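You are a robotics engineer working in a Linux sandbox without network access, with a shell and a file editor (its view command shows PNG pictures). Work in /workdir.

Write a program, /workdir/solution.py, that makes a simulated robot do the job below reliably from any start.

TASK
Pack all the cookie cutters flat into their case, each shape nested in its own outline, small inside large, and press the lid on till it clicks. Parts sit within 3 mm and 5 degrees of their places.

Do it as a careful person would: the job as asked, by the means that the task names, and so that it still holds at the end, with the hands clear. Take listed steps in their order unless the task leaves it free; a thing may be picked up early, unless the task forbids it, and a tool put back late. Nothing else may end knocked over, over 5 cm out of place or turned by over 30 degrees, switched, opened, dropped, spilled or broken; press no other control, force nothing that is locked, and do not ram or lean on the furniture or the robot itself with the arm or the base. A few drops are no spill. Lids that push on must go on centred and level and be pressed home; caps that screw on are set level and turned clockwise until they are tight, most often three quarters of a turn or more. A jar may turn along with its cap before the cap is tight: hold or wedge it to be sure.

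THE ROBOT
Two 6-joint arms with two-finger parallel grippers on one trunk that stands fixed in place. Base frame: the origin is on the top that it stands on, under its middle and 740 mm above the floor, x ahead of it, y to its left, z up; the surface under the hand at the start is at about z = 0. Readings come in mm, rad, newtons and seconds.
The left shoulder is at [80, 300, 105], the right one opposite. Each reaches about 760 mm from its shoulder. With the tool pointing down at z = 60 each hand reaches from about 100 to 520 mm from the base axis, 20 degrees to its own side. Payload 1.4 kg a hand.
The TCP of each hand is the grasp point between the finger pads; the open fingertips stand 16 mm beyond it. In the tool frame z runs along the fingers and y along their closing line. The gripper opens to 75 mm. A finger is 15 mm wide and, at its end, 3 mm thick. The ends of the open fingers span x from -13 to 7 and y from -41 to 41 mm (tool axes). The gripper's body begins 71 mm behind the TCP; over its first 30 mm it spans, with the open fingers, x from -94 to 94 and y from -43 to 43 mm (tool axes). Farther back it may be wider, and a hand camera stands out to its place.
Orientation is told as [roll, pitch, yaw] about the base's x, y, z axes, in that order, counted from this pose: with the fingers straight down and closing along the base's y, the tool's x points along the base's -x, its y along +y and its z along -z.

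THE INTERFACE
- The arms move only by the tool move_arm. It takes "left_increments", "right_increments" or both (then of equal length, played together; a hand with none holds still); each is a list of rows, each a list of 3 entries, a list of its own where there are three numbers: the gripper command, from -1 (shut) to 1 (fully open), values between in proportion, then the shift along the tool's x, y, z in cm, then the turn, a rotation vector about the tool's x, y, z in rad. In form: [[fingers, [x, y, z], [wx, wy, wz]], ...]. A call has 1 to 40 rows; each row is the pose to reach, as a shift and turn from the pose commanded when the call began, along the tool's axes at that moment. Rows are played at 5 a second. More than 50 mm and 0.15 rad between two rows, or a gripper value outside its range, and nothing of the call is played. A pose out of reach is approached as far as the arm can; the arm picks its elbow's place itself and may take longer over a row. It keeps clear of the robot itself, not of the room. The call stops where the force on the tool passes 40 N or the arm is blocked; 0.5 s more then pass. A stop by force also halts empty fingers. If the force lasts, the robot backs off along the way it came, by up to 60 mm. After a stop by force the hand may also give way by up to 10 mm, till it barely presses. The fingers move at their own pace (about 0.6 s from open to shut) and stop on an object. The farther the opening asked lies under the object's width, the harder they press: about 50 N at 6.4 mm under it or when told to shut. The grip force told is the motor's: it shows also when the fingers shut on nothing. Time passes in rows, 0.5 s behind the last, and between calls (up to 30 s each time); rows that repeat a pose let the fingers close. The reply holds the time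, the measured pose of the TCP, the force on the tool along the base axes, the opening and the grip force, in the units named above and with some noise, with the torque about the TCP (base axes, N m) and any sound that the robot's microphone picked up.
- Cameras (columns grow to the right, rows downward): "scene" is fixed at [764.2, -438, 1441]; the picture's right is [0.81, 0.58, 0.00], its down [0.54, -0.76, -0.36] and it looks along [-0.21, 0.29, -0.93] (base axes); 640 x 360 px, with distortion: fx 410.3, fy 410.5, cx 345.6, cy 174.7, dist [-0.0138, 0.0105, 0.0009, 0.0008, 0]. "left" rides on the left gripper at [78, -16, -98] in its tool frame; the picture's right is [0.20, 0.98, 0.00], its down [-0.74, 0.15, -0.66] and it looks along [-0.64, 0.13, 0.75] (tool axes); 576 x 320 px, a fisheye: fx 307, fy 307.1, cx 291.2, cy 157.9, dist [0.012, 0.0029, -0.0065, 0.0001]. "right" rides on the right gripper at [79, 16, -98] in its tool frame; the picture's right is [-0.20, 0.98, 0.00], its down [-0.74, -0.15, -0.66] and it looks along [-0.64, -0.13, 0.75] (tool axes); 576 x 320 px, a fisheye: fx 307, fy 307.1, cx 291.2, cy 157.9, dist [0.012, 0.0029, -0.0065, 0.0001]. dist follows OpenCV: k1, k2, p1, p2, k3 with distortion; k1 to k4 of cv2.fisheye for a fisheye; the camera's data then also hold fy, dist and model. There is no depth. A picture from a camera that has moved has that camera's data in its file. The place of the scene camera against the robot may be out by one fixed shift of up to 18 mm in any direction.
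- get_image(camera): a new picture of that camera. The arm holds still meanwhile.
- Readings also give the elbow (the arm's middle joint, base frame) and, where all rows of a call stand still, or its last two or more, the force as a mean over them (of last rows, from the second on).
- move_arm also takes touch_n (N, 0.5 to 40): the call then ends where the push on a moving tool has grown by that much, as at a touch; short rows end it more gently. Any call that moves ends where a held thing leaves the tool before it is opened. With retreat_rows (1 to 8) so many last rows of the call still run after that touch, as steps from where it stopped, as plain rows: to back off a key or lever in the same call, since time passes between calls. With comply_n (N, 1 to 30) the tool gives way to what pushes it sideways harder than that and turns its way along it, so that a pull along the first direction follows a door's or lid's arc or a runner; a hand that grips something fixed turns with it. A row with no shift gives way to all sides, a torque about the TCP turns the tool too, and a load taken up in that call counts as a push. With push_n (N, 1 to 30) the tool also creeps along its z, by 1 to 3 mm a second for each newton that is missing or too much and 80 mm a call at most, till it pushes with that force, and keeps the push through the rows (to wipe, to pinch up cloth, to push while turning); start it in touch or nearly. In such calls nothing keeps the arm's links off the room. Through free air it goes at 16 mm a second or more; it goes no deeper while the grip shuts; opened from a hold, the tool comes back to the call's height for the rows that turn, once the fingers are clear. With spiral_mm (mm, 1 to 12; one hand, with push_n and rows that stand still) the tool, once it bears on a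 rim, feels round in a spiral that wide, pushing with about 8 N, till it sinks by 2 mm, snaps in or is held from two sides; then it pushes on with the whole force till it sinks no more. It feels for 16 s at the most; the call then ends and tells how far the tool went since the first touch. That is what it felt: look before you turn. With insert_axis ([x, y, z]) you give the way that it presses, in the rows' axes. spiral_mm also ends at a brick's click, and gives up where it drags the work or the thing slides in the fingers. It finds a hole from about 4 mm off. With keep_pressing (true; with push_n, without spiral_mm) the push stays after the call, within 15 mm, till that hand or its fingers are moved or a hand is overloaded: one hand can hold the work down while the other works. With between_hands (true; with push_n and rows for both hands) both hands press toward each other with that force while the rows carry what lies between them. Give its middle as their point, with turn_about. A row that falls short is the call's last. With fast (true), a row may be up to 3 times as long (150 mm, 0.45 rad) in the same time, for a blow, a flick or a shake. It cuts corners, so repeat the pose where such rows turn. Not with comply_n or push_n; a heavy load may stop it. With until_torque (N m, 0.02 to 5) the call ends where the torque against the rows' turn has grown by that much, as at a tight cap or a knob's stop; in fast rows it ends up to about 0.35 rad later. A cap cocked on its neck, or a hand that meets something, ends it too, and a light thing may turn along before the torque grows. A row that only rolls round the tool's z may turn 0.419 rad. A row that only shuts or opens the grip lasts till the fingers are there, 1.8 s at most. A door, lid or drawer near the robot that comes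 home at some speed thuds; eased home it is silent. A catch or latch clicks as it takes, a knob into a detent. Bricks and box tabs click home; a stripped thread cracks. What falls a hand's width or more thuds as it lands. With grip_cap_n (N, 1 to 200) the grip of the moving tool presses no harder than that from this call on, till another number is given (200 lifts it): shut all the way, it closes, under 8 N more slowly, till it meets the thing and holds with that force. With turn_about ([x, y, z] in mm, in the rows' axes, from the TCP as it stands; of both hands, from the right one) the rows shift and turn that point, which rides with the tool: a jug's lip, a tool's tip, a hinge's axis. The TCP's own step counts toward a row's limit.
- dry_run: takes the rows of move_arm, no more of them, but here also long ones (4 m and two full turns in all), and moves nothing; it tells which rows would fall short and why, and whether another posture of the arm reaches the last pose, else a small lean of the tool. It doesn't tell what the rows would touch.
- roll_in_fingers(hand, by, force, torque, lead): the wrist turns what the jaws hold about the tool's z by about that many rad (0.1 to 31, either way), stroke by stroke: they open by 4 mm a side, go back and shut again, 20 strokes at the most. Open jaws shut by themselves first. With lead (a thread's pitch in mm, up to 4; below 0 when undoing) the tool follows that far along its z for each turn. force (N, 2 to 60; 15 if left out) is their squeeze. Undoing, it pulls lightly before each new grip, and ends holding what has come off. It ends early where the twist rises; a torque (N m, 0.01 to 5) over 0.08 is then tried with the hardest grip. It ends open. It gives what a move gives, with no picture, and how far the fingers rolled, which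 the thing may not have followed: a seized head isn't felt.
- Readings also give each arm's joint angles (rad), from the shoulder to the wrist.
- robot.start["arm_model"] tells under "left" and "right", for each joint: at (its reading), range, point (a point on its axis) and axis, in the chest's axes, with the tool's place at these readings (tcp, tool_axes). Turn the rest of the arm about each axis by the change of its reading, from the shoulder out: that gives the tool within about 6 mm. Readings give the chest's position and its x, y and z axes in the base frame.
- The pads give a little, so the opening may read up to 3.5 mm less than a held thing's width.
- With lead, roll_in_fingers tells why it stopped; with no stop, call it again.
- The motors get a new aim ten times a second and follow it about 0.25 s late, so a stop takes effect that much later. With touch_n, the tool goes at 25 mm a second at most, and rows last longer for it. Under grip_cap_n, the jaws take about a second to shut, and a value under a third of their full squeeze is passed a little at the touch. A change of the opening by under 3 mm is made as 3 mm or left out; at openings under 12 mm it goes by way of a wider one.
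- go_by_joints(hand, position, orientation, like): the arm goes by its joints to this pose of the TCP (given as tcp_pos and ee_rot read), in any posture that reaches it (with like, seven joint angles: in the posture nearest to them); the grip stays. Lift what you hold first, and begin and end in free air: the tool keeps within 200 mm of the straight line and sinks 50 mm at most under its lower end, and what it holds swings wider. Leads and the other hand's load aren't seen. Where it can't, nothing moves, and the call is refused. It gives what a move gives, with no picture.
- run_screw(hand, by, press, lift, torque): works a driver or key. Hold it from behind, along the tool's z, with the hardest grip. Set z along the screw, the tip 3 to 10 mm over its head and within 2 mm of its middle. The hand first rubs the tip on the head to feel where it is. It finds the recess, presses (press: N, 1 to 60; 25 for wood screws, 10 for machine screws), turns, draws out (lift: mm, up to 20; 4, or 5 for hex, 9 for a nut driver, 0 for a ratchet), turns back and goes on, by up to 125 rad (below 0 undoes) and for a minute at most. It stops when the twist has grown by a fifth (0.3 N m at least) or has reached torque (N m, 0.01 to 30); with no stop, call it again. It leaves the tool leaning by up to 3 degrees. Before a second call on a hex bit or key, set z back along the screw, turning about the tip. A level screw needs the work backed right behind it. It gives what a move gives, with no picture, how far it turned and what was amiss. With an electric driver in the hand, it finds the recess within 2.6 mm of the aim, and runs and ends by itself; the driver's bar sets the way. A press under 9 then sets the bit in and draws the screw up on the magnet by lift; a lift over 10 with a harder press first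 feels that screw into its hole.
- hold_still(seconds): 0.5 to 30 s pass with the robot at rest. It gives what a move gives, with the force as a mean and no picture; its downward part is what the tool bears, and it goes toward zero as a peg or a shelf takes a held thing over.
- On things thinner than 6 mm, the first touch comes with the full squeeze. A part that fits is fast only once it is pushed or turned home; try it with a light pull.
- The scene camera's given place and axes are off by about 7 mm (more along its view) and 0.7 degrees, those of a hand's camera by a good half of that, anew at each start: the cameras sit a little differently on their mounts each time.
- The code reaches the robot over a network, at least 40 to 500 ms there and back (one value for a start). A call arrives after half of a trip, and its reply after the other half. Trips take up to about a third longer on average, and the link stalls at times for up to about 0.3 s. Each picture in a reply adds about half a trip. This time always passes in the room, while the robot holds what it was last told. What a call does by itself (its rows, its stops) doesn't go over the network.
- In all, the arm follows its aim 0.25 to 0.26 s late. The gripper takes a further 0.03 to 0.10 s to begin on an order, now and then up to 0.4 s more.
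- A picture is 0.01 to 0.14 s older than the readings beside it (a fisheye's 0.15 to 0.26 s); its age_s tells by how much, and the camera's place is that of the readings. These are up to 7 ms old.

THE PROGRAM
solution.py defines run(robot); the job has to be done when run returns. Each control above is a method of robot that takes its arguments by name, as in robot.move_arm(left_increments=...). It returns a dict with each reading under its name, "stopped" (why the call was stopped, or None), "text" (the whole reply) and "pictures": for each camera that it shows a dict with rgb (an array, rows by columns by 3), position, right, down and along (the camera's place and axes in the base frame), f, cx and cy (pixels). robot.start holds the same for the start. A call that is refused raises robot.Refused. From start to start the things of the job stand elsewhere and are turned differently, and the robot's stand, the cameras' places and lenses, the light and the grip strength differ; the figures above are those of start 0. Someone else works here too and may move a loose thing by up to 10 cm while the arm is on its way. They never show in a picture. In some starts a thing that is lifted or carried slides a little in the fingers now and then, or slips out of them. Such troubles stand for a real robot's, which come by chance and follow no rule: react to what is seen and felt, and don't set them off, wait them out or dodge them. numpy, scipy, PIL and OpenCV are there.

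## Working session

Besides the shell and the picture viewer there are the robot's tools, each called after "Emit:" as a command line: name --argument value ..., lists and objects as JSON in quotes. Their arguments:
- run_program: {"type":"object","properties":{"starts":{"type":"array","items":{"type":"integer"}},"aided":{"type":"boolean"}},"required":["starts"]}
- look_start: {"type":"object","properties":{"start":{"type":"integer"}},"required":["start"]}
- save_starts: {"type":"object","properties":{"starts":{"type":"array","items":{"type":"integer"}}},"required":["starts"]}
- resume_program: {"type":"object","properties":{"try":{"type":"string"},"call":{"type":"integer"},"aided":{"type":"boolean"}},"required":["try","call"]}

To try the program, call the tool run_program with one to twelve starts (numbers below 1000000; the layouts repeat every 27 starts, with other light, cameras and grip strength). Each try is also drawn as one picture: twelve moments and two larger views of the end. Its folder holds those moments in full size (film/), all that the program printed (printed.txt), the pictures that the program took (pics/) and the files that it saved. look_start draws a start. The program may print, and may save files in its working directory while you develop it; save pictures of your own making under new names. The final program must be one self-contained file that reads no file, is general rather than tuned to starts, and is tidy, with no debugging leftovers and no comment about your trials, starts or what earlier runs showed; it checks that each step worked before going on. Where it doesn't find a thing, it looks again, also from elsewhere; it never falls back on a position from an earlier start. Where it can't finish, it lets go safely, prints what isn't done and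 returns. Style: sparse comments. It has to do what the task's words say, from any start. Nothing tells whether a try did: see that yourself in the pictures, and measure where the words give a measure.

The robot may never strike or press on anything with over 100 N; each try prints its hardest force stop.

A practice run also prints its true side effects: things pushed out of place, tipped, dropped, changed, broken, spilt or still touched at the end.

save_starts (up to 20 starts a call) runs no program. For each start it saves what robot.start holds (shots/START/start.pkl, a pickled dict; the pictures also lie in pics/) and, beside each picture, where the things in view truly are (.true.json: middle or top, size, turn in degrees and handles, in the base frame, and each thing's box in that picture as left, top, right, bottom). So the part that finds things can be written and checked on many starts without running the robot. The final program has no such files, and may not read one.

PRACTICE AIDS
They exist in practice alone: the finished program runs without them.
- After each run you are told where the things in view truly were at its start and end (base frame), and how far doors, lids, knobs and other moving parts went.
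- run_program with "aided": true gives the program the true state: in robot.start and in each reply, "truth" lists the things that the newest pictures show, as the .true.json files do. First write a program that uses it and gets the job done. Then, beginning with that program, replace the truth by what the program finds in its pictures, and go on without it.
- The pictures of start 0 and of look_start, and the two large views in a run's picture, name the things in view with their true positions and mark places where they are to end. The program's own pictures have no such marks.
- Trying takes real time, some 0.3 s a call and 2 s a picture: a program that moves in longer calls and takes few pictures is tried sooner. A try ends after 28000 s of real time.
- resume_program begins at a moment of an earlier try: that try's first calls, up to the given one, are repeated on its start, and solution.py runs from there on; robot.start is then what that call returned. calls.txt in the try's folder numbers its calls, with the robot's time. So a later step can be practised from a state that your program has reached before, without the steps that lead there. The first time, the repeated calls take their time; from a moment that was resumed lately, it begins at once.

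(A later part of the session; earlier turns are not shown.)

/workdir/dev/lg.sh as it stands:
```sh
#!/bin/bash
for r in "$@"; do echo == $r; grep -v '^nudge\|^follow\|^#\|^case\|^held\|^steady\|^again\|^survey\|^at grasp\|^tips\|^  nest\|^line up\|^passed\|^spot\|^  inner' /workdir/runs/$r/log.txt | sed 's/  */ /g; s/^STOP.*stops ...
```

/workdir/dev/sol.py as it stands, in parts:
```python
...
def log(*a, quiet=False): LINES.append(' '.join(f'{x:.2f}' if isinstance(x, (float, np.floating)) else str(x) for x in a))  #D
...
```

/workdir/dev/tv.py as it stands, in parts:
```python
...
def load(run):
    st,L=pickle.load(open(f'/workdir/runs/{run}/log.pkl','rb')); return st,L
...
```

Emit:
run_program --starts '[60,56]' --aided true

```text
start 60: the program ran to its end; ended at 616 s after 262 calls; force stops 0; side effects: none; picture: runs/026_start60/film.png
truly, at the start (base frame, mm): large star cutter middle [73.0, -132.0, 11.0], turned 39.0 degrees; medium star cutter middle [333.0, -105.0, 11.0], turned -92.0 degrees; small star cutter middle [485.0, 115.0, 11.0], turned -56.0 degrees; large heart cutter middle [614.0, -233.0, 11.0], turned -57.0 degrees; medium heart cutter middle [257.0, 14.0, 11.0], turned 72.0 degrees; small heart cutter middle [517.0, -244.0, 11.0], turned 140.0 degrees; large round cutter middle [803.0, -160.0, 11.0], turned 114.0 degrees; medium round cutter middle [422.0, -275.0, 11.0], turned 130.0 degrees; small round cutter middle [741.0, -325.0, 11.0], turned 137.0 degrees; tiny round cutter middle [257.0, -59.0, 11.0], turned -163.0 degrees; large square cutter middle [489.0, 215.0, 11.0], turned 108.0 degrees; medium square cutter middle [334.0, -383.0, 11.0], turned -94.0 degrees; small square cutter middle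 [255.0, 188.0, 11.0], turned 112.0 degrees; cutter case lid middle [793.0, 60.0, 21.0], turned 30.0 degrees; cookie cutter case middle [500.0, -80.0, 18.0], turned 0.0 degrees
truly, at the end (base frame, mm): large star cutter middle [73.0, -132.0, 11.0], turned 39.0 degrees; medium star cutter middle [333.0, -105.0, 11.0], turned -92.0 degrees; small star cutter middle [485.0, 115.0, 11.0], turned -56.0 degrees; large heart cutter middle [614.0, -233.0, 11.0], turned -57.0 degrees; medium heart cutter middle [257.0, 14.0, 11.0], turned 72.0 degrees; small heart cutter middle [517.0, -244.0, 11.0], turned 140.0 degrees; large round cutter middle [803.0, -160.0, 11.0], turned 114.0 degrees; medium round cutter middle [422.0, -275.0, 11.0], turned 130.0 degrees; small round cutter middle [741.0, -325.0, 11.0], turned 137.0 degrees; tiny round cutter middle [257.0, -59.0, 11.0], turned -163.0 degrees; large square cutter middle [489.0, 215.0, 11.0], turned 108.0 degrees; medium square cutter middle [334.0, -383.0, 11.0], turned -94.0 degrees; small square cutter middle [255.0, 188.0, 11.0], turned 112.0 degrees; cutter case lid middle [793.0, 60.0, 21.0], turned 30.0 degrees; cookie cutter case middle [500.0, -80.0, 18.0], turned 0.0 degrees
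calls 262 real 466

start 56: the program ran to its end; ended at 657 s after 262 calls; force stops 0; side effects: none; picture: runs/026_start56/film.png
truly, at the start (base frame, mm): large star cutter middle [250.0, 119.0, 11.0], turned -176.0 degrees; medium star cutter middle [527.0, 11.0, 11.0], turned -171.0 degrees; small star cutter middle [562.0, -84.0, 11.0], turned -107.0 degrees; large heart cutter middle [358.0, -500.0, 11.0], turned -63.0 degrees; medium heart cutter middle [327.0, 0.0, 11.0], turned -99.0 degrees; small heart cutter middle [349.0, -369.0, 11.0], turned 28.0 degrees; large round cutter middle [699.0, -522.0, 11.0], turned 41.0 degrees; medium round cutter middle [218.0, -321.0, 11.0], turned 50.0 degrees; small round cutter middle [497.0, -611.0, 11.0], turned -85.0 degrees; tiny round cutter middle [243.0, -214.0, 11.0], turned 21.0 degrees; large square cutter middle [526.0, -408.0, 11.0], turned 173.0 degrees; medium square cutter middle [208.0, -66.0, 11.0], turned -147.0 degrees; small square cutter middle [434.0, 27.0, 11.0], turned -71.0 degrees; cutter case lid middle [742.0, -263.0, 21.0], turned 69.0 degrees; cookie cutter case middle [438.0, -198.0, 18.0], turned -45.0 degrees
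truly, at the end (base frame, mm): large star cutter middle [250.0, 119.0, 11.0], turned -176.0 degrees; medium star cutter middle [527.0, 11.0, 11.0], turned -171.0 degrees; small star cutter middle [562.0, -84.0, 11.0], turned -107.0 degrees; large heart cutter middle [358.0, -500.0, 11.0], turned -63.0 degrees; medium heart cutter middle [327.0, 0.0, 11.0], turned -99.0 degrees; small heart cutter middle [349.0, -369.0, 11.0], turned 28.0 degrees; large round cutter middle [699.0, -522.0, 11.0], turned 41.0 degrees; medium round cutter middle [218.0, -321.0, 11.0], turned 50.0 degrees; small round cutter middle [497.0, -611.0, 11.0], turned -85.0 degrees; tiny round cutter middle [243.0, -214.0, 11.0], turned 21.0 degrees; large square cutter middle [526.0, -408.0, 11.0], turned 173.0 degrees; medium square cutter middle [208.0, -66.0, 11.0], turned -147.0 degrees; small square cutter middle [434.0, 27.0, 11.0], turned -71.0 degrees; cutter case lid middle [742.0, -263.0, 21.0], turned 69.0 degrees; cookie cutter case middle [438.0, -198.0, 18.0], turned -45.0 degrees
calls 262 real 480
```

```bash
cd /workdir; for s in 60 56; do sed 's/  */ /g' runs/026_start$s/log.txt | grep -v follow | cut -c1-110; echo; done
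```

```text
first 8.20 [ 3. 7. -7. 4. 4. 2.] [ 0.7 0.6 -1.1] half band [ 7. 22. 9. 11. 10. 12.]
first 12.60 [-2. 3. -0. 1. 1. -2.] [-0.1 -1.1 -1.3] half band [ 8. 24. 4. 17. 14. 13.]
first 17.00 [ 1. 7. -8. 3. 2. 1.] [ 1. -0.1 -0.7] half band [ 6. 16. 15. 10. 11. 11.]
first 21.40 [ 2. 7. 1. -3. 1. 3.] [ 0.7 0.8 -2.7] half band [ 5. 22. 7. 15. 10. 8.]
first 25.80 [3. 3. 1. 1. 2. 3.] [-0.4 0.9 -1.2] half band [ 6. 22. 9. 11. 10. 13.]
first 30.20 [-2. 3. -4. 5. -0. 0.] [-0.3 -0.6 -0.3] half band [ 6. 23. 11. 10. 11. 12.]
first 34.50 [-1. 4. 1. 3. -0. -2.] [-1. -0.6 -1.9] half band [ 8. 17. 13. 11. 9. 14.]
first 38.90 [-2. -0. 5. -1. 1. -2.] [-0.9 -1. -1.3] half band [ 5. 23. 5. 16. 11. 8.]
first 43.30 [-2. 4. 12. -8. 1. 1.] [-0.7 -0.8 -4.5] half band [ 4. 21. 9. 14. 12. 11.]
first 47.70 [-1. 7. -8. 4. 1. -0.] [ 0.9 -0.7 -0.7] half band [ 4. 23. 1. 22. 10. 9.]
travelled 145.70 [0. 3. 3. 3. 1. 1.] [-1.2 0. -2. ] half band [ 8. 28. 3. 14. 13. 11.]
travelled 150.10 [-0. 5. -1. 0. 2. -1.] [ 0.2 -0.5 -1.8] half band [ 8. 18. 19. 9. 10. 13.]
travelled 154.40 [ 1. 2. 1. -3. 2. 2.] [ 0.7 0.1 -1.2] half band [ 9. 17. 10. 11. 11. 16.]
travelled 158.80 [-2. -2. 13. -7. -0. -1.] [-1.2 -0.6 -2.6] half band [ 5. 19. 12. 10. 9. 11.]
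travelled 163.30 [-1. -2. 16. -6. 1. 0.] [-2.1 -0.5 -3.2] half band [ 5. 22. 14. 12. 8. 11.]
travelled 167.70 [-1. 1. 9. -5. -0. -0.] [-0.8 -0.2 -2.8] half band [ 4. 17. 18. 8. 10. 9.]
pulsed 255.60 [ 1. 8. -7. 5. 2. 2.] [ 0.5 0.4 -1.4] half band [ 5. 24. 11. 12. 9. 9.]
pulsed 259.90 [-0. 8. -1. -1. 2. 2.] [ 0.5 -0.5 -3.1] half band [ 8. 12. 21. 9. 12. 14.]
pulsed 264.30 [-2. 1. 1. 1. -0. 1.] [-0.4 -0.8 -0.6] half band [ 3. 24. 7. 14. 9. 11.]
pulsed 268.70 [ 1. 3. 6. -5. 1. 3.] [ 0. 0.4 -2.6] half band [ 8. 19. 8. 16. 13. 13.]
pulsed 273.10 [-2. -1. 9. -4. -1. 1.] [-1. -0.8 -1.8] half band [ 6. 18. 11. 14. 10. 13.]
pulsed 277.50 [ 1. -1. 6. -4. 3. 1.] [-0.4 -0.2 -1.4] half band [ 5. 19. 15. 10. 10. 10.]
anchored 282.90 [ 1. 4. 2. 0. -0. -0.] [-0.6 0.4 -2.1] half band [ 8. 18. 9. 14. 11. 12.]
anchored 287.50 [ 0. -2. 14. -10. 3. 2.] [-0.9 -0.3 -3.2] half band [ 8. 18. 10. 9. 10. 14.]
anchored 291.90 [-1. 7. -8. 5. -0. -3.] [ 0.7 -0.4 -0.7] half band [ 6. 22. 5. 16. 10. 12.]
anchored 296.20 [ 0. 6. -3. 3. 3. 1.] [ 0.2 -0.4 -1.7] half band [ 5. 21. 6. 14. 11. 11.]
anchored 300.70 [ 1. -0. 6. 1. 3. -1.] [-1.6 0.1 -1.8] half band [ 7. 22. 15. 6. 11. 12.]
anchored 305.00 [-2. -0. 11. -4. -2. -1.] [-1.3 -0.6 -2.5] half band [ 6. 15. 22. 7. 11. 9.]
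waited 371.00 [ 0. 3. -5. 0. 1. 2.] [ 1.1 0. -0.1] half band [ 7. 22. 7. 8. 10. 12.]
waited 375.40 [-3. 3. 5. -6. 0. -3.] [ 0.3 -1.2 -2.7] half band [ 6. 19. 10. 14. 13. 10.]
waited 379.80 [ 2. -4. 10. -8. 2. 3.] [-0.5 0.6 -1. ] half band [ 7. 23. 9. 11. 11. 15.]
waited 384.20 [ 1. -4. 9. -1. 1. 1.] [-1.7 0.1 -1. ] half band [ 6. 22. 10. 12. 13. 11.]
travelled 482.50 [ 0. 0. 2. -0. 0. 2.] [-0.5 0. -0.8] half band [ 4. 25. 2. 13. 10. 11.]
travelled 486.90 [ 2. -2. 12. -6. 3. 1.] [-1.3 0.5 -2.2] half band [ 6. 28. -4. 21. 10. 11.]
travelled 491.30 [-1. 3. 6. -3. 2. -1.] [-0.5 -0.7 -2.7] half band [ 5. 21. 7. 17. 9. 10.]
travelled 495.70 [ 3. 3. 2. -2. 1. 4.] [ 0. 1.2 -1.8] half band [ 5. 24. 5. 16. 9. 13.]
pulsed 583.50 [-0. 4. 7. -6. -0. -1.] [-0.1 -0.1 -3.3] half band [10. 19. 15. 9. 13. 14.]
pulsed 587.90 [-0. 4. 2. -4. 1. -2.] [ 0.4 -0.4 -2.1] half band [ 6. 13. 19. 11. 13. 10.]
pulsed 592.30 [-1. -1. 6. -1. 0. -0.] [-1. -0.3 -1.1] half band [ 9. 24. 11. 12. 12. 12.]
pulsed 596.70 [-0. 8. -5. 7. 1. -0.] [-0.4 -0.3 -1.8] half band [ 7. 23. 4. 17. 12. 10.]
anchored 602.00 [ 0. -3. 9. -3. 2. 1.] [-1.4 -0.2 -1.4] half band [ 6. 14. 21. 9. 14. 15.]
anchored 606.60 [ 1. -2. 13. -7. 0. 1.] [-1.1 0.3 -2.5] half band [ 5. 22. 5. 18. 11. 11.]
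anchored 611.00 [ 0. 7. -4. 3. -0. -0.] [ 0.2 0.1 -1.6] half band [10. 22. 15. 9. 13. 16.]
anchored 615.40 [ 0. -0. 0. 4. 3. 1.] [-0.9 -0.3 -0.2] half band [ 7. 12. 26. 3. 10. 12.]

first 8.80 [ 4. -1. 5. 0. 3. 3.] [-1.2 1.1 -1. ] half band [ 7. 17. 16. 8. 10. 8.]
first 13.50 [-2. 10. -7. 4. -0. -2.] [ 0.6 -0.9 -2.3] half band [ 7. 22. 8. 11. 11. 8.]
first 18.20 [-3. 7. -5. 3. -1. -2.] [ 0.6 -1. -1.4] half band [ 7. 17. 13. 9. 11. 8.]
first 22.90 [-3. 6. -6. 5. -1. -5.] [-0. -1.4 -0.9] half band [ 5. 18. 13. 10. 11. 7.]
first 27.60 [-0. 5. -4. 4. 1. 0.] [-0.1 -0.2 -1. ] half band [ 5. 20. 12. 8. 9. 5.]
first 32.30 [ 1. 3. 4. -2. 0. -1.] [-0.4 0.1 -2.1] half band [ 5. 21. 8. 11. 9. 6.]
first 37.00 [-2. 3. 7. -3. 1. -1.] [-0.9 -0.8 -3.3] half band [ 7. 20. 6. 13. 11. 8.]
first 41.70 [-1. 1. 6. -2. -0. -2.] [-0.9 -0.4 -1.9] half band [ 8. 16. 13. 11. 11. 7.]
first 46.40 [ 0. 3. 2. -1. -1. -1.] [-0.1 0.2 -1.6] half band [ 9. 18. 13. 8. 12. 8.]
first 51.10 [-1. 4. -0. 0. 1. -2.] [ 0. -0.7 -1.5] half band [ 7. 22. 9. 10. 12. 6.]
travelled 153.70 [-3. 5. -5. 0. -1. -2.] [ 1.2 -1. -0.7] half band [ 6. 20. 9. 8. 11. 8.]
travelled 158.60 [-0. 3. -2. 5. -2. -2.] [-0.7 0.2 -0.6] half band [ 7. 20. 10. 10. 11. 9.]
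travelled 163.30 [-3. 4. -1. 2. -0. -1.] [-0.1 -1.1 -1.4] half band [ 6. 19. 14. 9. 10. 8.]
travelled 168.00 [ 1. 6. 1. -0. 3. -2.] [-0.2 -0.2 -2.8] half band [ 7. 23. 10. 11. 10. 8.]
travelled 172.80 [-0. 4. -1. -2. -1. -0.] [ 0.8 0. -1.2] half band [ 5. 22. 8. 9. 12. 8.]
travelled 177.40 [ 0. 8. -3. 0. 0. -2.] [ 0.6 -0.1 -2.3] half band [ 7. 21. 7. 13. 10. 8.]
pulsed 274.90 [-1. 6. -1. -2. 0. -3.] [ 0.7 -0.8 -2.2] half band [ 7. 19. 10. 8. 12. 8.]
pulsed 279.60 [ 1. -3. 5. 0. 0. 1.] [-1.2 0.2 -0.3] half band [ 7. 17. 12. 11. 13. 11.]
pulsed 284.30 [-1. 3. 2. 1. -0. -3.] [-0.7 -0.5 -1.7] half band [ 8. 21. 8. 14. 12. 9.]
pulsed 289.00 [-1. -0. 7. -1. 0. -1.] [-1.5 -0.5 -1.9] half band [ 6. 22. 7. 12. 8. 9.]
pulsed 293.70 [ 2. -2. 8. -3. 2. 2.] [-1.1 0.5 -1.3] half band [ 6. 28. 4. 11. 9. 5.]
pulsed 298.40 [-1. -1. 10. -4. 1. 0.] [-1.3 -0.3 -2.1] half band [ 7. 19. 14. 9. 12. 9.]
anchored 304.30 [-2. 5. 5. -3. -0. -2.] [-0.3 -0.8 -3. ] half band [ 7. 24. 3. 15. 11. 8.]
anchored 309.00 [-0. -0. 6. -5. 1. -1.] [-0.1 -0.3 -1.4] half band [ 8. 21. 8. 8. 13. 9.]
anchored 313.80 [ 2. 4. 3. 1. 1. -1.] [-1.1 0.7 -2.3] half band [ 7. 20. 11. 8. 11. 8.]
anchored 318.40 [-0. 6. -4. 3. 0. 1.] [ 0.4 -0.2 -1.5] half band [ 8. 19. 14. 9. 13. 10.]
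anchored 323.20 [-0. 5. -2. 2. -0. -0.] [ 0.1 -0.1 -1.4] half band [ 7. 16. 16. 10. 11. 7.]
anchored 327.90 [-2. 1. 3. 0. 1. -5.] [-0.8 -0.9 -1.4] half band [ 8. 19. 14. 7. 10. 9.]
waited 394.40 [ 1. 2. 1. 1. 2. -1.] [-0.5 0.1 -1.2] half band [ 6. 19. 12. 9. 12. 8.]
waited 399.10 [-1. 0. 2. 0. -1. -2.] [-0.5 -0.3 -0.7] half band [ 4. 22. 9. 9. 9. 4.]
waited 403.80 [ 1. 2. -2. 3. 2. 1.] [-0.2 0.3 -0.4] half band [ 5. 17. 14. 9. 9. 4.]
waited 408.50 [ 0. 6. -2. 2. -0. 1.] [-0.1 0.1 -1.8] half band [ 9. 19. 11. 11. 12. 10.]
travelled 510.60 [-3. 3. 5. -1. -1. -1.] [-0.6 -0.9 -2.3] half band [ 8. 13. 21. 6. 10. 8.]
travelled 515.30 [-3. -1. 12. -7. -1. -1.] [-0.9 -1.1 -2.8] half band [ 8. 18. 10. 12. 10. 9.]
travelled 520.00 [-1. 4. 2. 1. -1. -2.] [-0.5 -0.3 -1.9] half band [ 9. 20. 13. 8. 12. 10.]
travelled 524.70 [ 0. 7. -9. 5. -0. -0.] [ 0.8 0.2 -0.2] half band [ 7. 17. 16. 4. 11. 8.]
pulsed 622.50 [ 1. 1. 8. -4. 1. -2.] [-1.1 0.2 -2.6] half band [ 6. 19. 10. 13. 9. 7.]
pulsed 627.20 [ 2. 1. 3. -1. 1. 1.] [-0.4 0.6 -1.3] half band [ 7. 26. 3. 13. 11. 10.]
pulsed 631.90 [-1. -1. 10. -3. 1. 1.] [-1.4 -0.5 -2.4] half band [ 8. 23. 5. 13. 14. 8.]
pulsed 636.60 [ 0. 2. 2. 1. 1. -3.] [-0.9 -0.1 -1.4] half band [ 4. 19. 11. 11. 8. 6.]
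anchored 642.40 [-0. 1. 8. -2. 2. -1.] [-1.5 -0.3 -2.5] half band [ 5. 20. 11. 13. 11. 8.]
anchored 647.10 [ 1. 3. -1. 2. 3. -1.] [-0.2 -0.3 -1.3] half band [ 7. 21. 8. 11. 10. 9.]
anchored 651.80 [-1. 7. -3. 2. 1. -2.] [ 0.1 -0.5 -1.9] half band [ 8. 14. 18. 8. 12. 9.]
anchored 656.50 [ 1. 2. 0. 2. 4. -1.] [-0.6 -0.3 -1.2] half band [ 8. 22. 7. 12. 11. 9.]
```

```bash
cd /workdir/dev; cat > t43.py <<'E'
import pickle,sys,glob,numpy as np
np.set_printoptions(precision=1,suppress=True,linewidth=200)
for f in ('56','60','54','61','57'):
    D=[d for d in pickle.load(open(f'/tmp/plays_024_start{f}.pkl','rb')) if 'change' in d and d['sure'] and d['m0'][2]<1.25 and d['change'][2]==0]
    C=np.array([d['change'] for d in D]); mv=np.array([d['motor']-d['m0'] for d in D])*1000
    print(f,end=' ')
    for s2 in (-1,0,1):
        for s4 in (-1,0,1):
            k=(np.sign(C[:,1])==s2)&(np.sign(C[:,3])==s4)
            if k.sum()>5: print(f'[{s2},{s4}] {mv[k,2].mean():.1f}±{mv[k,2].std():.0f}({k.sum()})',end=' ')
    print()
    ks=np.array([d['k'] for d in D])
    print('    time:',' '.join(f'{a}:{mv[(ks>=a)&(ks<a+50),2].mean():.0f}({((ks>=a)&(ks<a+50)).sum()})' for a in range(0,1600,50) if ((ks>=a)&(ks<a+50)).sum()>7))
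E
python3 t43.py
```

```text
56 [-1,-1] -2.1±12(6) [-1,1] -7.1±12(6) [0,-1] -4.9±9(21) [0,0] -2.4±6(47) [0,1] -3.9±8(60) [1,-1] -5.3±7(43) [1,0] -7.7±8(68) [1,1] -8.6±10(87) 
    time: 50:-0(16) 100:-0(9) 550:-10(32) 600:-11(38) 700:-8(21) 750:-10(37) 800:-8(23) 850:-6(32) 900:-7(31) 950:-4(37) 1000:-0(16) 1150:1(35)
60 [-1,-1] 12.1±11(249) [-1,0] 8.1±8(52) [-1,1] 10.9±17(15) [0,-1] 5.4±7(103) [0,0] 0.9±3(21) [0,1] 0.4±3(18) [1,-1] 3.4±13(49) [1,0] 3.2±9(12) [1,1] 2.8±12(6) 
    time: 100:4(12) 250:-1(33) 300:6(19) 350:6(27) 400:19(28) 450:13(26) 500:12(32) 600:13(33) 650:10(30) 700:15(16) 750:13(19) 800:7(25) 850:8(22) 900:13(9) 950:8(20) 1000:8(32) 1050:2(15) 1100:9(37) 1150:3(23) 1200:10(21) 1250:3(25)
54 [-1,-1] 1.1±2(7) [-1,0] -0.9±5(14) [0,-1] -1.1±2(12) [0,0] -0.4±1(15) [0,1] 0.4±4(16) [1,-1] -1.8±2(13) [1,0] -2.1±6(23) [1,1] -6.1±6(31) 
    time: 100:1(10) 200:-5(22) 250:-4(30) 300:1(18) 400:-1(12) 450:-2(22) 500:-2(10)
61 [-1,-1] 6.5±5(28) [-1,0] 6.2±6(13) [0,-1] 4.9±4(34) [0,0] 1.1±3(8) [0,1] -1.3±3(11) [1,-1] 3.8±6(18) [1,0] 2.0±2(6) 
    time: 50:0(9) 250:1(11) 300:1(9) 500:4(15) 600:7(29) 650:7(28)
57 [-1,-1] 4.4±4(12) [0,-1] 5.1±5(13) [0,0] 0.6±1(11) [1,-1] 3.8±5(21) 
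    time: 50:1(8) 200:2(8) 250:4(22) 450:4(15)
```

```bash
cd /workdir; W=150 dev/lg.sh 024_start56 | head -70
```

```text
== 024_start56
dry right hand would fall short: row 9 (row 9: the arm would meet the robot's body; short by 26.0 mm and 0.105 rad; no clear posture reaches the last 
pick tiny round cutter [ 249.3 -214.1 -0. ] cost 0.90 q [ 351.9 -4.6 2244.7 923.5 -10.4 390.2]
take tiny round cutter 39.22 37.80
CHECK tiny round cutter 0.70 0.72 [0.3 0. ] [ 0.8 -0.1 -1.2 3.5 5.3]
pick small heart cutter [ 355. -373.2 -1.2] cost 1.02 q [-232.4 362.8 1810.3 990.7 -5.8 89.6]
take small heart cutter 37.76 37.00
CHECK small heart cutter 0.86 0.89 [1.6 0.5] [ 1.9 0. -2.1 6.5 0.4]
pick small square cutter [497.5 -48.4 0.1] cost 2.68 q [ 528.6 851. 1002.8 1003.2 35. 152.9]
take small square cutter 37.00 36.50
CHECK small square cutter 0.98 0.98 [0.3 0.7] [ 0.3 0.8 -0.1 2.2 1.2]
pick small star cutter [566.8 -83.7 -0.6] cost 3.36 q [ 603.8 991.7 904. 1100.6 415.4 -1930.4]
TROUBLE the fingers did not get down beside the small star cutter
pick small star cutter [565.2 -84.3 -0.2] cost 3.54 q [ 393.5 943.5 864.3 938.3 -103.7 -205.6]
take small star cutter 34.02 34.60
CHECK small star cutter 0.96 0.99 [ 1. -0.6] [ 1.5 -0.7 -1.3 4.1 21.9]
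pick small round cutter [ 502.6 -614.6 -0.2] cost 2.95 q [-823. 1018.1 846.6 1183.5 -439.4 1846.1]
TROUBLE the fingers did not get down beside the small round cutter
pick small round cutter [ 499.9 -615. 0.5] cost 3.23 q [ -464.3 939.4 933.6 1154.6 266.7 -2009.8]
take small round cutter 46.28 44.80
CHECK small round cutter 0.71 0.72 [ 2.1 -0.2] [ 1.6 2.5 -3.1 100.3 -36.4]
pick medium square cutter [212.7 -64.3 0.4] cost 0.89 q [ 939.7 246.2 1945.9 964.4 -11.2 388. ]
take medium square cutter 44.00 43.50
TROUBLE the small square cutter does not show in its pocket
CHECK medium square cutter 0.89 0.87 [-0.5 0.9] [-0.9 0.9 1.1 9. 13.1]
pick medium heart cutter [332. 0.7 0.4] cost 1.07 q [ 801.3 720.3 1239.1 1197.6 -8.6 198.4]
TROUBLE the fingers did not get down beside the medium heart cutter
pick medium heart cutter [331.6 1. 0.7] cost 1.75 q [ 801.6 581.4 1449.8 1156.2 136.7 1768.9]
take medium heart cutter 44.76 44.00
low trouble the medium heart cutter could not be lined up
CHECK medium heart cutter 0.92 0.95 [ 3. -0.2] [ 3.2 -0.3 -0.7 -18. -5. ]
CHECK medium heart cutter 0.93 0.93 [ 3.2 -0.9] [ 3.3 -0.9 -0.3 -2. 2.2]
CHECK medium heart cutter 0.89 0.89 [ 3.1 -0.7] [ 2.9 -0.3 -0.8 -1.7 4.1]
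TROUBLE the small heart cutter is not on its seat
pick medium heart cutter [ 507.7 -203.3 8. ] cost 1.35 q [ 292.7 868.1 947.5 1333.6 -12.2 -1287.6]
take medium heart cutter 44.76 43.70
aside [325.3 -28.2] 1
put down [ 0.9 -1.8 0.8 -7.7 2.2 3.3]
pick small heart cutter [ 508.3 -203.1 8. ] cost 1.38 q [ 291.7 878. 929.7 1341.5 -12.2 -1261.6]
take small heart cutter 37.76 36.70
CHECK small heart cutter 0.93 0.97 [ 2. -2.1] [ 1.6 -1.6 -1.9 -8.8 -0. ]
CHECK small heart cutter 0.81 0.84 [ 2.8 -2.3] [ 3.2 -1.3 -2. 1.8 10.1]
CHECK small heart cutter 0.80 0.88 [ 2.6 -2.1] [ 1.9 -0. -2.5 -9.8 1.9]
TROUBLE the small heart cutter is not on its seat
pick small heart cutter [ 506.6 -203.8 8. ] cost 1.23 q [ 116.1 778.9 1105.8 1270.9 -7.1 1694.7]
take small heart cutter 37.76 37.00
CHECK small heart cutter 0.86 0.95 [2. 1.] [ 2.3 0.5 -2.3 8.8 -3.6]
pick medium heart cutter [326.2 -30. 0. ] cost 1.04 q [ 680.9 505.3 1589.8 1067.1 -9.2 1479.7]
take medium heart cutter 44.76 44.00
TROUBLE the medium heart cutter could not be lined up
TROUBLE the medium heart cutter could not be lined up
low trouble the medium heart cutter could not be lined up
CHECK medium heart cutter 0.94 0.96 [-0.1 -0.1] [-0.1 -0.3 -1.1 4.5 10.8]
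dry right hand would fall short: row 4 (row 4: the arm would meet the robot's body; short by 13.0 mm and 0.0 rad; no clear posture reaches the last po
pick medium round cutter [ 224.6 -324.7 -0.5] cost 0.91 q [ -63.2 -170.3 2396.6 943.7 -7.5 -322. ]
STOP : [31.0, -298.0, 363.9] right hand out of reach, approached as far as the arm can: row 4 (row 4: the arm would meet the robot's body; short by 4.
TROUBLE the arm was stopped
pick medium round cutter [ 224.8 -322.9 -0.4] cost 0.91 q [ 34.2 -213.5 2430.4 951.9 -5.6 -717.7]
take medium round cutter 53.34 52.10
CHECK medium round cutter 0.92 0.93 [0.3 1.2] [ 0.7 1.3 -2.5 -7.5 -1.3]
pick medium star cutter [533.8 12.5 0.1] cost 5.26 q [ 780.8 1166. 559.3 1288.7 417.1 -1896.8]
take medium star cutter 43.92 45.40
TROUBLE the small star cutter does not show in its pocket
CHECK medium star cutter 0.92 0.92 [-0. -1.2] [-0.1 -1.2 -0.3 -0.6 4.9]
pick large heart cutter [ 360.8 -503.3 -0.2] cost 1.14 q [ -479.8 400. 1747.3 1011.7 -6.6 -1707.7]
take large heart cutter 51.76 51.00
CHECK large heart cutter 0.63 0.69 [0.2 0.6] [ 0. 0.7 -0.6 -1. 13.5]
dry right hand would fall short: row 16 (row 16: the arm would meet the other arm; short by 9.0 mm and 0.017 rad; no clear posture reaches the last po
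pick large star cutter [256.4 121.5 0.7] cost 0.96 q [1044.6 829.5 1035.2 1286.6 -7.6 1620.8]
take large star cutter 53.77 54.00
```

```bash
cd /workdir/dev; cat > t44.py <<'E'
import pickle,sys,re,collections,numpy as np
for s in sys.argv[1:]:
    st,L=pickle.load(open(f'/workdir/runs/024_start{s}/log.pkl','rb'))
    print(s,'anchors',[k+1 for k,e in enumerate(L) if e['call']=='go_by_joints'])
    c=collections.defaultdict(list)
    for k,e in enumerate(L):
        if e['call']=='move_arm' and 'r' in e:
            for l in e['r']['text'].split('\n'):
                if not re.match(r'(time_s|left_|right_|chest|\w+ joints allow)',l) and l.strip(): c[re.sub(r'[-\d.]+','N',l)[:110]].append(k+1)
    for l,v in c.items(): print('   ',len(v),v[:12],l)
E
python3 t44.py 56 60; cat > t45.py <<'E'
import pickle,sys,numpy as np
np.set_printoptions(precision=1,suppress=True,linewidth=200)
D=pickle.load(open(f'/tmp/plays_024_start{sys.argv[1]}.pkl','rb')); grp=[]
def flush():
    if grp: print('      %d nudges, J3 idle mean %.1f, J4 err %.1f J2 err %.1f'%(len(grp),np.mean([d['motor'][2]-d['aim'][2] for d in grp])*1000,np.mean([d['motor'][3]-d['aim'][3] for d in grp])*1000,np.mean([d['motor'][1]-d['aim'][1] for d in grp])*1000),'q3 %.2f'%grp[0]['m0'][2]); grp.clear()
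for d in D:
    if not int(sys.argv[2])<=d['k']<=int(sys.argv[3]): continue
    if 'change' in d: grp.append(d)
    elif len(d['path'])>1: flush(); print(d['k'],len(d['path']),'min q3 %.2f max q4 %.2f |q6| %.2f'%(d['path'][:,2].min(),d['path'][:,3].max(),abs(d['path'][:,5]).max()),((d['motor']-d['aim'])*1000).round())
flush()
E
python3 t45.py 56 180 640
```

```text
56 anchors [1, 3, 6, 1032, 1306, 1327]
    3 [1030, 1305, 1326] right hand out of reach, approached as far as the arm can: row N (row N: the arm would meet the robot's body; 
60 anchors [1, 3, 6, 1335]
    1 [1331] stopped in row N (right hand): the held thing left the tool; the commanded pose is now the measured one
181 6 min q3 0.85 max q4 0.97 |q6| 0.20 [-5. 23. -0. -3. -1. -0.]
184 18 min q3 0.91 max q4 1.08 |q6| 1.27 [-17. -15. -16.  14. -11.  -1.]
186 5 min q3 1.52 max q4 1.00 |q6| 1.26 [-19. -12. -27.  20. -14.  10.]
      24 nudges, J3 idle mean -0.4, J4 err 1.5 J2 err 0.9 q3 1.53
216 7 min q3 1.53 max q4 0.97 |q6| 1.27 [-17.  29. -21.  14. -16.  -2.]
      9 nudges, J3 idle mean -0.8, J4 err 1.2 J2 err -0.2 q3 1.54
230 6 min q3 1.42 max q4 1.09 |q6| 1.25 [ -4.  24.  11. -10.   0.   0.]
234 15 min q3 0.88 max q4 1.23 |q6| 1.15 [-12. -35.  41. -20.  12.  14.]
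237 21 min q3 0.83 max q4 1.22 |q6| 1.85 [ -0. -38.  31.  -2.  16.   1.]
239 7 min q3 0.79 max q4 1.24 |q6| 1.82 [ -3. -37.  39.  -4.  11.  11.]
      4 nudges, J3 idle mean 13.7, J4 err -7.9 J2 err -0.7 q3 0.83
246 6 min q3 0.86 max q4 1.22 |q6| 1.80 [-4. 24.  7. -7.  1.  0.]
250 42 min q3 0.87 max q4 1.22 |q6| 2.02 [-16. -15.  -5.  14. -12.  14.]
252 6 min q3 0.91 max q4 1.18 |q6| 2.00 [-16. -30.  15.   8. -11.  -3.]
      3 nudges, J3 idle mean 7.1, J4 err -2.2 J2 err -0.5 q3 0.92
258 6 min q3 0.93 max q4 1.19 |q6| 2.02 [-3. 24.  2. -8.  1. -0.]
261 18 min q3 1.00 max q4 1.17 |q6| 1.99 [-11. -10. -20.  12. -13.  -4.]
      56 nudges, J3 idle mean -1.5, J4 err 2.3 J2 err 0.0 q3 1.85
337 6 min q3 1.68 max q4 1.23 |q6| 1.23 [-3. 24.  1.  3. -0. -0.]
341 11 min q3 1.71 max q4 1.23 |q6| 1.08 [-19.  19. -20.  11.   7.  -9.]
344 6 min q3 1.83 max q4 1.15 |q6| 0.39 [-13. -10. -22.  13.   0.  -3.]
346 10 min q3 1.88 max q4 1.07 |q6| 0.38 [ -1. -16. -19.  12.  11.  14.]
      1 nudges, J3 idle mean -0.3, J4 err -0.4 J2 err -1.9 q3 1.95
350 6 min q3 1.79 max q4 1.17 |q6| 0.39 [-6. 21.  3. -1. -1. -2.]
353 17 min q3 1.28 max q4 1.32 |q6| 0.82 [ -8. -14. -22.  14.  -2.  -5.]
355 4 min q3 1.35 max q4 1.25 |q6| 0.84 [-14. -18. -18.  11.  -9.  -3.]
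      27 nudges, J3 idle mean -0.3, J4 err 0.2 J2 err -0.1 q3 1.34
391 7 min q3 1.34 max q4 1.26 |q6| 0.85 [-15.  27. -19.  13. -11.  -2.]
      19 nudges, J3 idle mean -1.1, J4 err 2.1 J2 err 0.9 q3 1.37
417 7 min q3 1.36 max q4 1.24 |q6| 0.86 [-17.  21. -12.   9. -10.  -2.]
      19 nudges, J3 idle mean -1.4, J4 err 0.9 J2 err 0.2 q3 1.41
443 7 min q3 1.39 max q4 1.22 |q6| 0.86 [-17.  32. -27.  17. -14.  -8.]
      4 nudges, J3 idle mean 0.1, J4 err 0.5 J2 err 0.6 q3 1.40
451 4 min q3 1.33 max q4 1.28 |q6| 0.85 [-3. 28.  0. -2. -0. -0.]
454 12 min q3 1.35 max q4 1.39 |q6| 0.77 [-14.  23. -21.  -0.   8.  15.]
457 15 min q3 1.33 max q4 1.37 |q6| 0.84 [ -4. -14. -24.  18.  -8.  -5.]
459 5 min q3 1.41 max q4 1.20 |q6| 0.87 [ -5.  28. -26.  19.  -2.  -5.]
      17 nudges, J3 idle mean -0.5, J4 err 1.1 J2 err 0.6 q3 1.42
481 7 min q3 1.41 max q4 1.21 |q6| 0.88 [-18.  23. -17.  -2. -13.  -3.]
      33 nudges, J3 idle mean -0.3, J4 err 0.5 J2 err -0.5 q3 1.42
527 6 min q3 1.29 max q4 1.29 |q6| 0.81 [-2. 22. 11. -3. -1. -0.]
531 17 min q3 1.27 max q4 1.32 |q6| 0.75 [-14.  29. -14.   9.  -9.  12.]
534 5 min q3 1.12 max q4 1.31 |q6| 0.20 [-19.  -2. -27.  22.   6.  -2.]
536 10 min q3 1.15 max q4 1.30 |q6| 0.20 [-16. -13. -22.  13.   1.  -0.]
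      4 nudges, J3 idle mean -15.9, J4 err 2.4 J2 err 0.1 q3 1.24
543 6 min q3 1.07 max q4 1.36 |q6| 0.19 [ -6.  36. -10.   6.  -0.  -2.]
546 19 min q3 1.10 max q4 1.35 |q6| 1.77 [-17. -12. -28.  17.  -8.  -5.]
548 10 min q3 1.38 max q4 1.25 |q6| 1.77 [ -4. -16. -24.  16.   8.   2.]
551 7 min q3 1.28 max q4 1.35 |q6| 1.77 [-7. 29. -4. -1. -0. -2.]
554 11 min q3 0.93 max q4 1.32 |q6| 1.60 [-12.  -7.  -9.  23.   5.  10.]
556 5 min q3 0.95 max q4 1.25 |q6| 0.27 [-16.  32. -35.  23.  -9.  -3.]
      17 nudges, J3 idle mean -11.2, J4 err 6.8 J2 err 1.3 q3 0.94
578 15 min q3 0.79 max q4 1.37 |q6| 0.27 [-17.  31. -20.  12. -11.  -1.]
      15 nudges, J3 idle mean -8.2, J4 err 5.4 J2 err 0.3 q3 0.97
599 9 min q3 0.87 max q4 1.31 |q6| 0.27 [-15.  38. -27.  16. -10.  -1.]
      33 nudges, J3 idle mean -12.3, J4 err 6.9 J2 err -0.4 q3 0.95
```

```bash
cd /workdir/dev; python3 t45.py 56 0 186 | sed 's/  */ /g'
```

```text
2 7 min q3 1.42 max q4 1.36 |q6| 0.01 [ -1. 15. -20. 13. 12. -6.]
4 7 min q3 1.40 max q4 1.38 |q6| 0.01 [ 10. 4. -10. 12. -10. 8.]
7 4 min q3 2.01 max q4 1.30 |q6| 0.01 [ 5. 12. -17. -9. 11. 10.]
9 7 min q3 1.59 max q4 1.22 |q6| 0.05 [ -6. -17. 18. 10. 2. 7.]
12 13 min q3 1.09 max q4 1.42 |q6| 1.25 [ -6. -21. 20. -10. -6. 7.]
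16 25 min q3 1.13 max q4 1.40 |q6| 1.25 [ 10. 24. -13. 10. -3. -7.]
20 14 min q3 1.40 max q4 1.30 |q6| 1.15 [ -7. 16. -17. 14. 7. 8.]
24 3 min q3 1.57 max q4 1.23 |q6| 0.04 [ 5. -11. 17. 2. 1. -2.]
29 18 min q3 1.64 max q4 1.30 |q6| 0.69 [-13. 14. -22. -6. -9. 13.]
33 23 min q3 2.10 max q4 1.28 |q6| 0.63 [ 1. -10. -11. 8. 8. 1.]
35 6 min q3 2.18 max q4 1.04 |q6| 0.37 [ -3. -12. -16. 10. 2. 17.]
38 6 min q3 2.07 max q4 1.16 |q6| 0.38 [-3. 11. 11. -6. -0. 0.]
41 13 min q3 1.64 max q4 1.20 |q6| 1.13 [ -2. -20. -8. 7. -7. -3.]
43 5 min q3 1.72 max q4 1.12 |q6| 1.14 [-13. -15. -13. 8. -10. 0.]
 15 nudges, J3 idle mean -0.3, J4 err 0.3 J2 err 0.9 q3 1.74
63 6 min q3 1.63 max q4 1.20 |q6| 1.13 [-3. 22. 10. -6. 1. -0.]
67 11 min q3 1.61 max q4 1.22 |q6| 1.13 [-8. 18. -8. 5. -6. 12.]
70 7 min q3 1.68 max q4 1.17 |q6| 0.10 [-11. -13. -18. 15. -3. -3.]
72 6 min q3 1.75 max q4 1.09 |q6| 0.08 [ -5. -18. -13. 9. -9. 10.]
75 6 min q3 1.65 max q4 1.20 |q6| 0.09 [-3. 23. 5. 2. -2. 1.]
78 14 min q3 1.00 max q4 1.38 |q6| 1.71 [-15. -28. 26. -1. -4. -5.]
80 7 min q3 1.02 max q4 1.36 |q6| 1.72 [-17. -14. -15. 13. -10. -3.]
 16 nudges, J3 idle mean -0.3, J4 err 0.7 J2 err -1.0 q3 1.08
100 7 min q3 1.05 max q4 1.33 |q6| 1.72 [-17. 28. 16. -8. -11. -5.]
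 9 nudges, J3 idle mean -0.4, J4 err 1.1 J2 err 0.3 q3 1.06
114 6 min q3 1.06 max q4 1.34 |q6| 1.69 [-4. 27. 1. -3. -1. 0.]
119 25 min q3 0.90 max q4 1.33 |q6| 1.64 [-14. -7. -15. 15. -10. 14.]
122 9 min q3 0.91 max q4 1.33 |q6| 0.92 [ -4. 31. -21. -7. 11. 14.]
125 15 min q3 0.93 max q4 1.29 |q6| 0.81 [ -3. -20. -20. 15. -6. -3.]
127 6 min q3 1.00 max q4 1.01 |q6| 0.14 [ -2. -19. -1. 13. 8. 11.]
130 6 min q3 1.00 max q4 1.04 |q6| 0.14 [-4. 25. 1. -5. 1. 2.]
133 16 min q3 1.05 max q4 1.05 |q6| 0.91 [ -6. -21. -8. 8. -12. -2.]
135 5 min q3 1.63 max q4 0.97 |q6| 0.92 [-16. -16. -15. 11. -11. -4.]
 13 nudges, J3 idle mean -0.2, J4 err 0.4 J2 err 0.4 q3 1.65
153 6 min q3 1.54 max q4 1.05 |q6| 0.90 [-4. 19. 13. -6. 0. 0.]
157 13 min q3 0.82 max q4 1.26 |q6| 0.82 [-14. -17. 2. 1. 9. 15.]
160 24 min q3 0.84 max q4 1.24 |q6| 1.94 [-17. -14. -18. 22. -17. 11.]
162 13 min q3 0.92 max q4 1.11 |q6| 1.97 [ -4. -25. -6. 9. 9. 9.]
 4 nudges, J3 idle mean -14.5, J4 err 5.1 J2 err -0.1 q3 0.94
169 6 min q3 0.96 max q4 1.09 |q6| 1.96 [ -4. 33. -14. 3. -1. 1.]
172 24 min q3 0.86 max q4 1.08 |q6| 1.89 [ -4. -17. 5. 18. 13. -9.]
174 6 min q3 0.84 max q4 0.95 |q6| 0.19 [-16. -19. 6. 17. 7. -3.]
 4 nudges, J3 idle mean 2.1, J4 err -2.1 J2 err -0.2 q3 0.85
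181 6 min q3 0.85 max q4 0.97 |q6| 0.20 [-5. 23. -0. -3. -1. -0.]
184 18 min q3 0.91 max q4 1.08 |q6| 1.27 [-17. -15. -16. 14. -11. -1.]
186 5 min q3 1.52 max q4 1.00 |q6| 1.26 [-19. -12. -27. 20. -14. 10.]
```

```bash
cd /workdir; for s in 54 55 56 57 61 66 68 69 76 78 80; do grep -B12 "does not show in its pocket" runs/024_start$s/log.txt | awk -v s=$s '/^#/{n=substr($1,2)} /^  nest/{l=$0} /TROUBLE.*pocket/{print s,n,$4}' ; done | while read s n sh; do echo -n "$s "; python3 dev/tl.py 024_start$s $n $n $sh '^(follow|case|steady|survey|tips|held|nudge|low|TROU)' | head -2 | tr '\n' ' '; echo; done
```

```text
54 #601 right la(-2.4,0.5,z22 y0 t1) me(-0.3,1.2,z0 y0 t1) sm(0.5,0.5,z0 y0 t0) ti(0.5,0.5,z0 y0 t0)  nest 1 0.37 0.02 22 [ -0.6 0.2 -0.2 1.5 3.6 132.8] 
55 #316 right me(3.0,10.0,z20 y3 t1) sm(2.0,11.0,z8 y2 t31)  nest 2 0.13 0.05 11 [ 3.8 3.8 -0. -1.6 0.5 99.3] 
55 #550 right la(-1.0,1.0,z20 y0 t5) me(1.0,1.0,z2 y-0 t4) sm(0.0,1.0,z0 y-0 t0) ti(-1.0,0.0,z0 y-0 t0)  nest 1 0.41 0.11 24 [ 1.2 1.1 -0.4 1. 3.8 313.1] 
55 #565 right la(-1.0,1.0,z22 y0 t1) me(1.0,1.0,z0 y-0 t0) sm(0.0,1.0,z0 y-0 t0) ti(-1.0,0.0,z0 y-0 t0)  nest 1 0.33 0.21 18 [ -0.1 -0. -0.2 0. 0.3 316.8] 
56 #448 right me(-4.0,-0.3,z25 y-1 t1) sm(-5.4,-3.1,z0 y-1 t0)  nest 2 0.43 0.18 26 [ -5.1 -4. -0.1 -2.1 1.1 -34.4] 
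56 #1100 right me(1.9,-1.9,z20 y-1 t1) sm(1.9,-1.9,z0 y-1 t0)  nest 2 0.42 0.24 25 [ 1.1 -0.3 -0. 0.3 -1.5 -16.9] 
56 #1227 right la(-0.3,3.1,z26 y-1 t0) me(2.6,0.3,z4 y-1 t7) sm(3.3,1.0,z0 y-1 t0)  nest 1 0.48 0.05 23 [ 0.2 3. 0.2 0.7 -2.2 1306.1] 
56 #1237 right la(-0.3,3.1,z37 y1 t1) sm(4.7,5.2,z0 y0 t0)  nest 1 0.00 0.00 0 [ -0.1 -1.4 0. 0. -0. 1239.2] 
56 #1247 right la(-1.0,3.8,z35 y0 t0) sm(4.7,5.2,z0 y0 t0)  nest 1 0.00 0.00 0 [ -0.1 -1.4 0. -0. -0. 1239.2] 
61 #778 right la(-1.0,0.5,z20 y-0 t2) me(-0.3,1.2,z0 y0 t0) sm(-0.3,1.2,z0 y0 t0) ti(-0.3,1.2,z0 y-0 t0)  nest 1 0.38 0.09 21 [-0.8 -0.2 -0.4 0.9 4.5 38.4] 
66 #89 right sm(-1.0,0.5,z20 y0 t1) ti(-1.0,0.5,z0 y0 t0)  nest 3 0.26 0.14 15 [ -1.8 -0. -0.1 -4.4 -0.2 -68.6] 
66 #526 right la(-1.0,0.5,z23 y-0 t1) me(0.5,0.5,z0 y-0 t0) sm(-0.3,-0.3,z0 y0 t0) ti(-1.0,0.5,z0 y0 t0)  nest 1 0.35 0.02 21 [ -1.4 -1.4 -0.1 1.9 1. 120.8] 
66 #547 right la(-1.7,-0.3,z22 y-0 t1) me(0.5,0.5,z0 y-0 t1) sm(-0.3,-0.3,z0 y0 t0) ti(-1.0,0.5,z0 y0 t0)  nest 1 0.29 0.10 17 [-1.1 0.1 -0.3 -3. 0.7 99.2] 
68 #278 right me(-0.3,-0.3,z22 y0 t1) sm(-0.3,1.2,z1 y-0 t3) ti(-0.3,-0.3,z0 y-0 t0)  nest 2 0.38 0.20 15 [-0.3 1.7 -0.2 -2. -2.3 35.7] 
76 #168 left sm(1.9,-3.8,z34 y-0 t1) ti(1.2,-0.3,z0 y-0 t0)  nest 3 0.41 0.14 20 [ -0. -0.3 -0.2 2.6 2. 1115.1] 
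76 #398 left me(-0.5,-3.8,z24 y0 t1) sm(-1.9,7.5,z0 y0 t0)  nest 2 0.00 0.11 0 [ 0.4 -1.1 0. 0. -0. -11.8] 
76 #408 left me(0.3,-1.7,z34 y0 t0) sm(-1.9,7.5,z0 y0 t0)  nest 2 0.26 0.05 23 [-2.3 -1.9 -0.1 0.9 3.7 4.3] 
76 #418 left me(-1.2,-1.7,z33 y0 t0) sm(-1.9,7.5,z0 y0 t0)  nest 2 0.22 0.01 15 [-2.4 -0.5 -0.1 1.9 -1.4 8.6] 
80 #155 right sm(1.2,4.0,z21 y0 t0) ti(0.5,3.3,z5 y0 t16)  nest 3 0.20 0.05 11 [ -2.2 0.7 0. 0.2 1.1 -31.4] 
```

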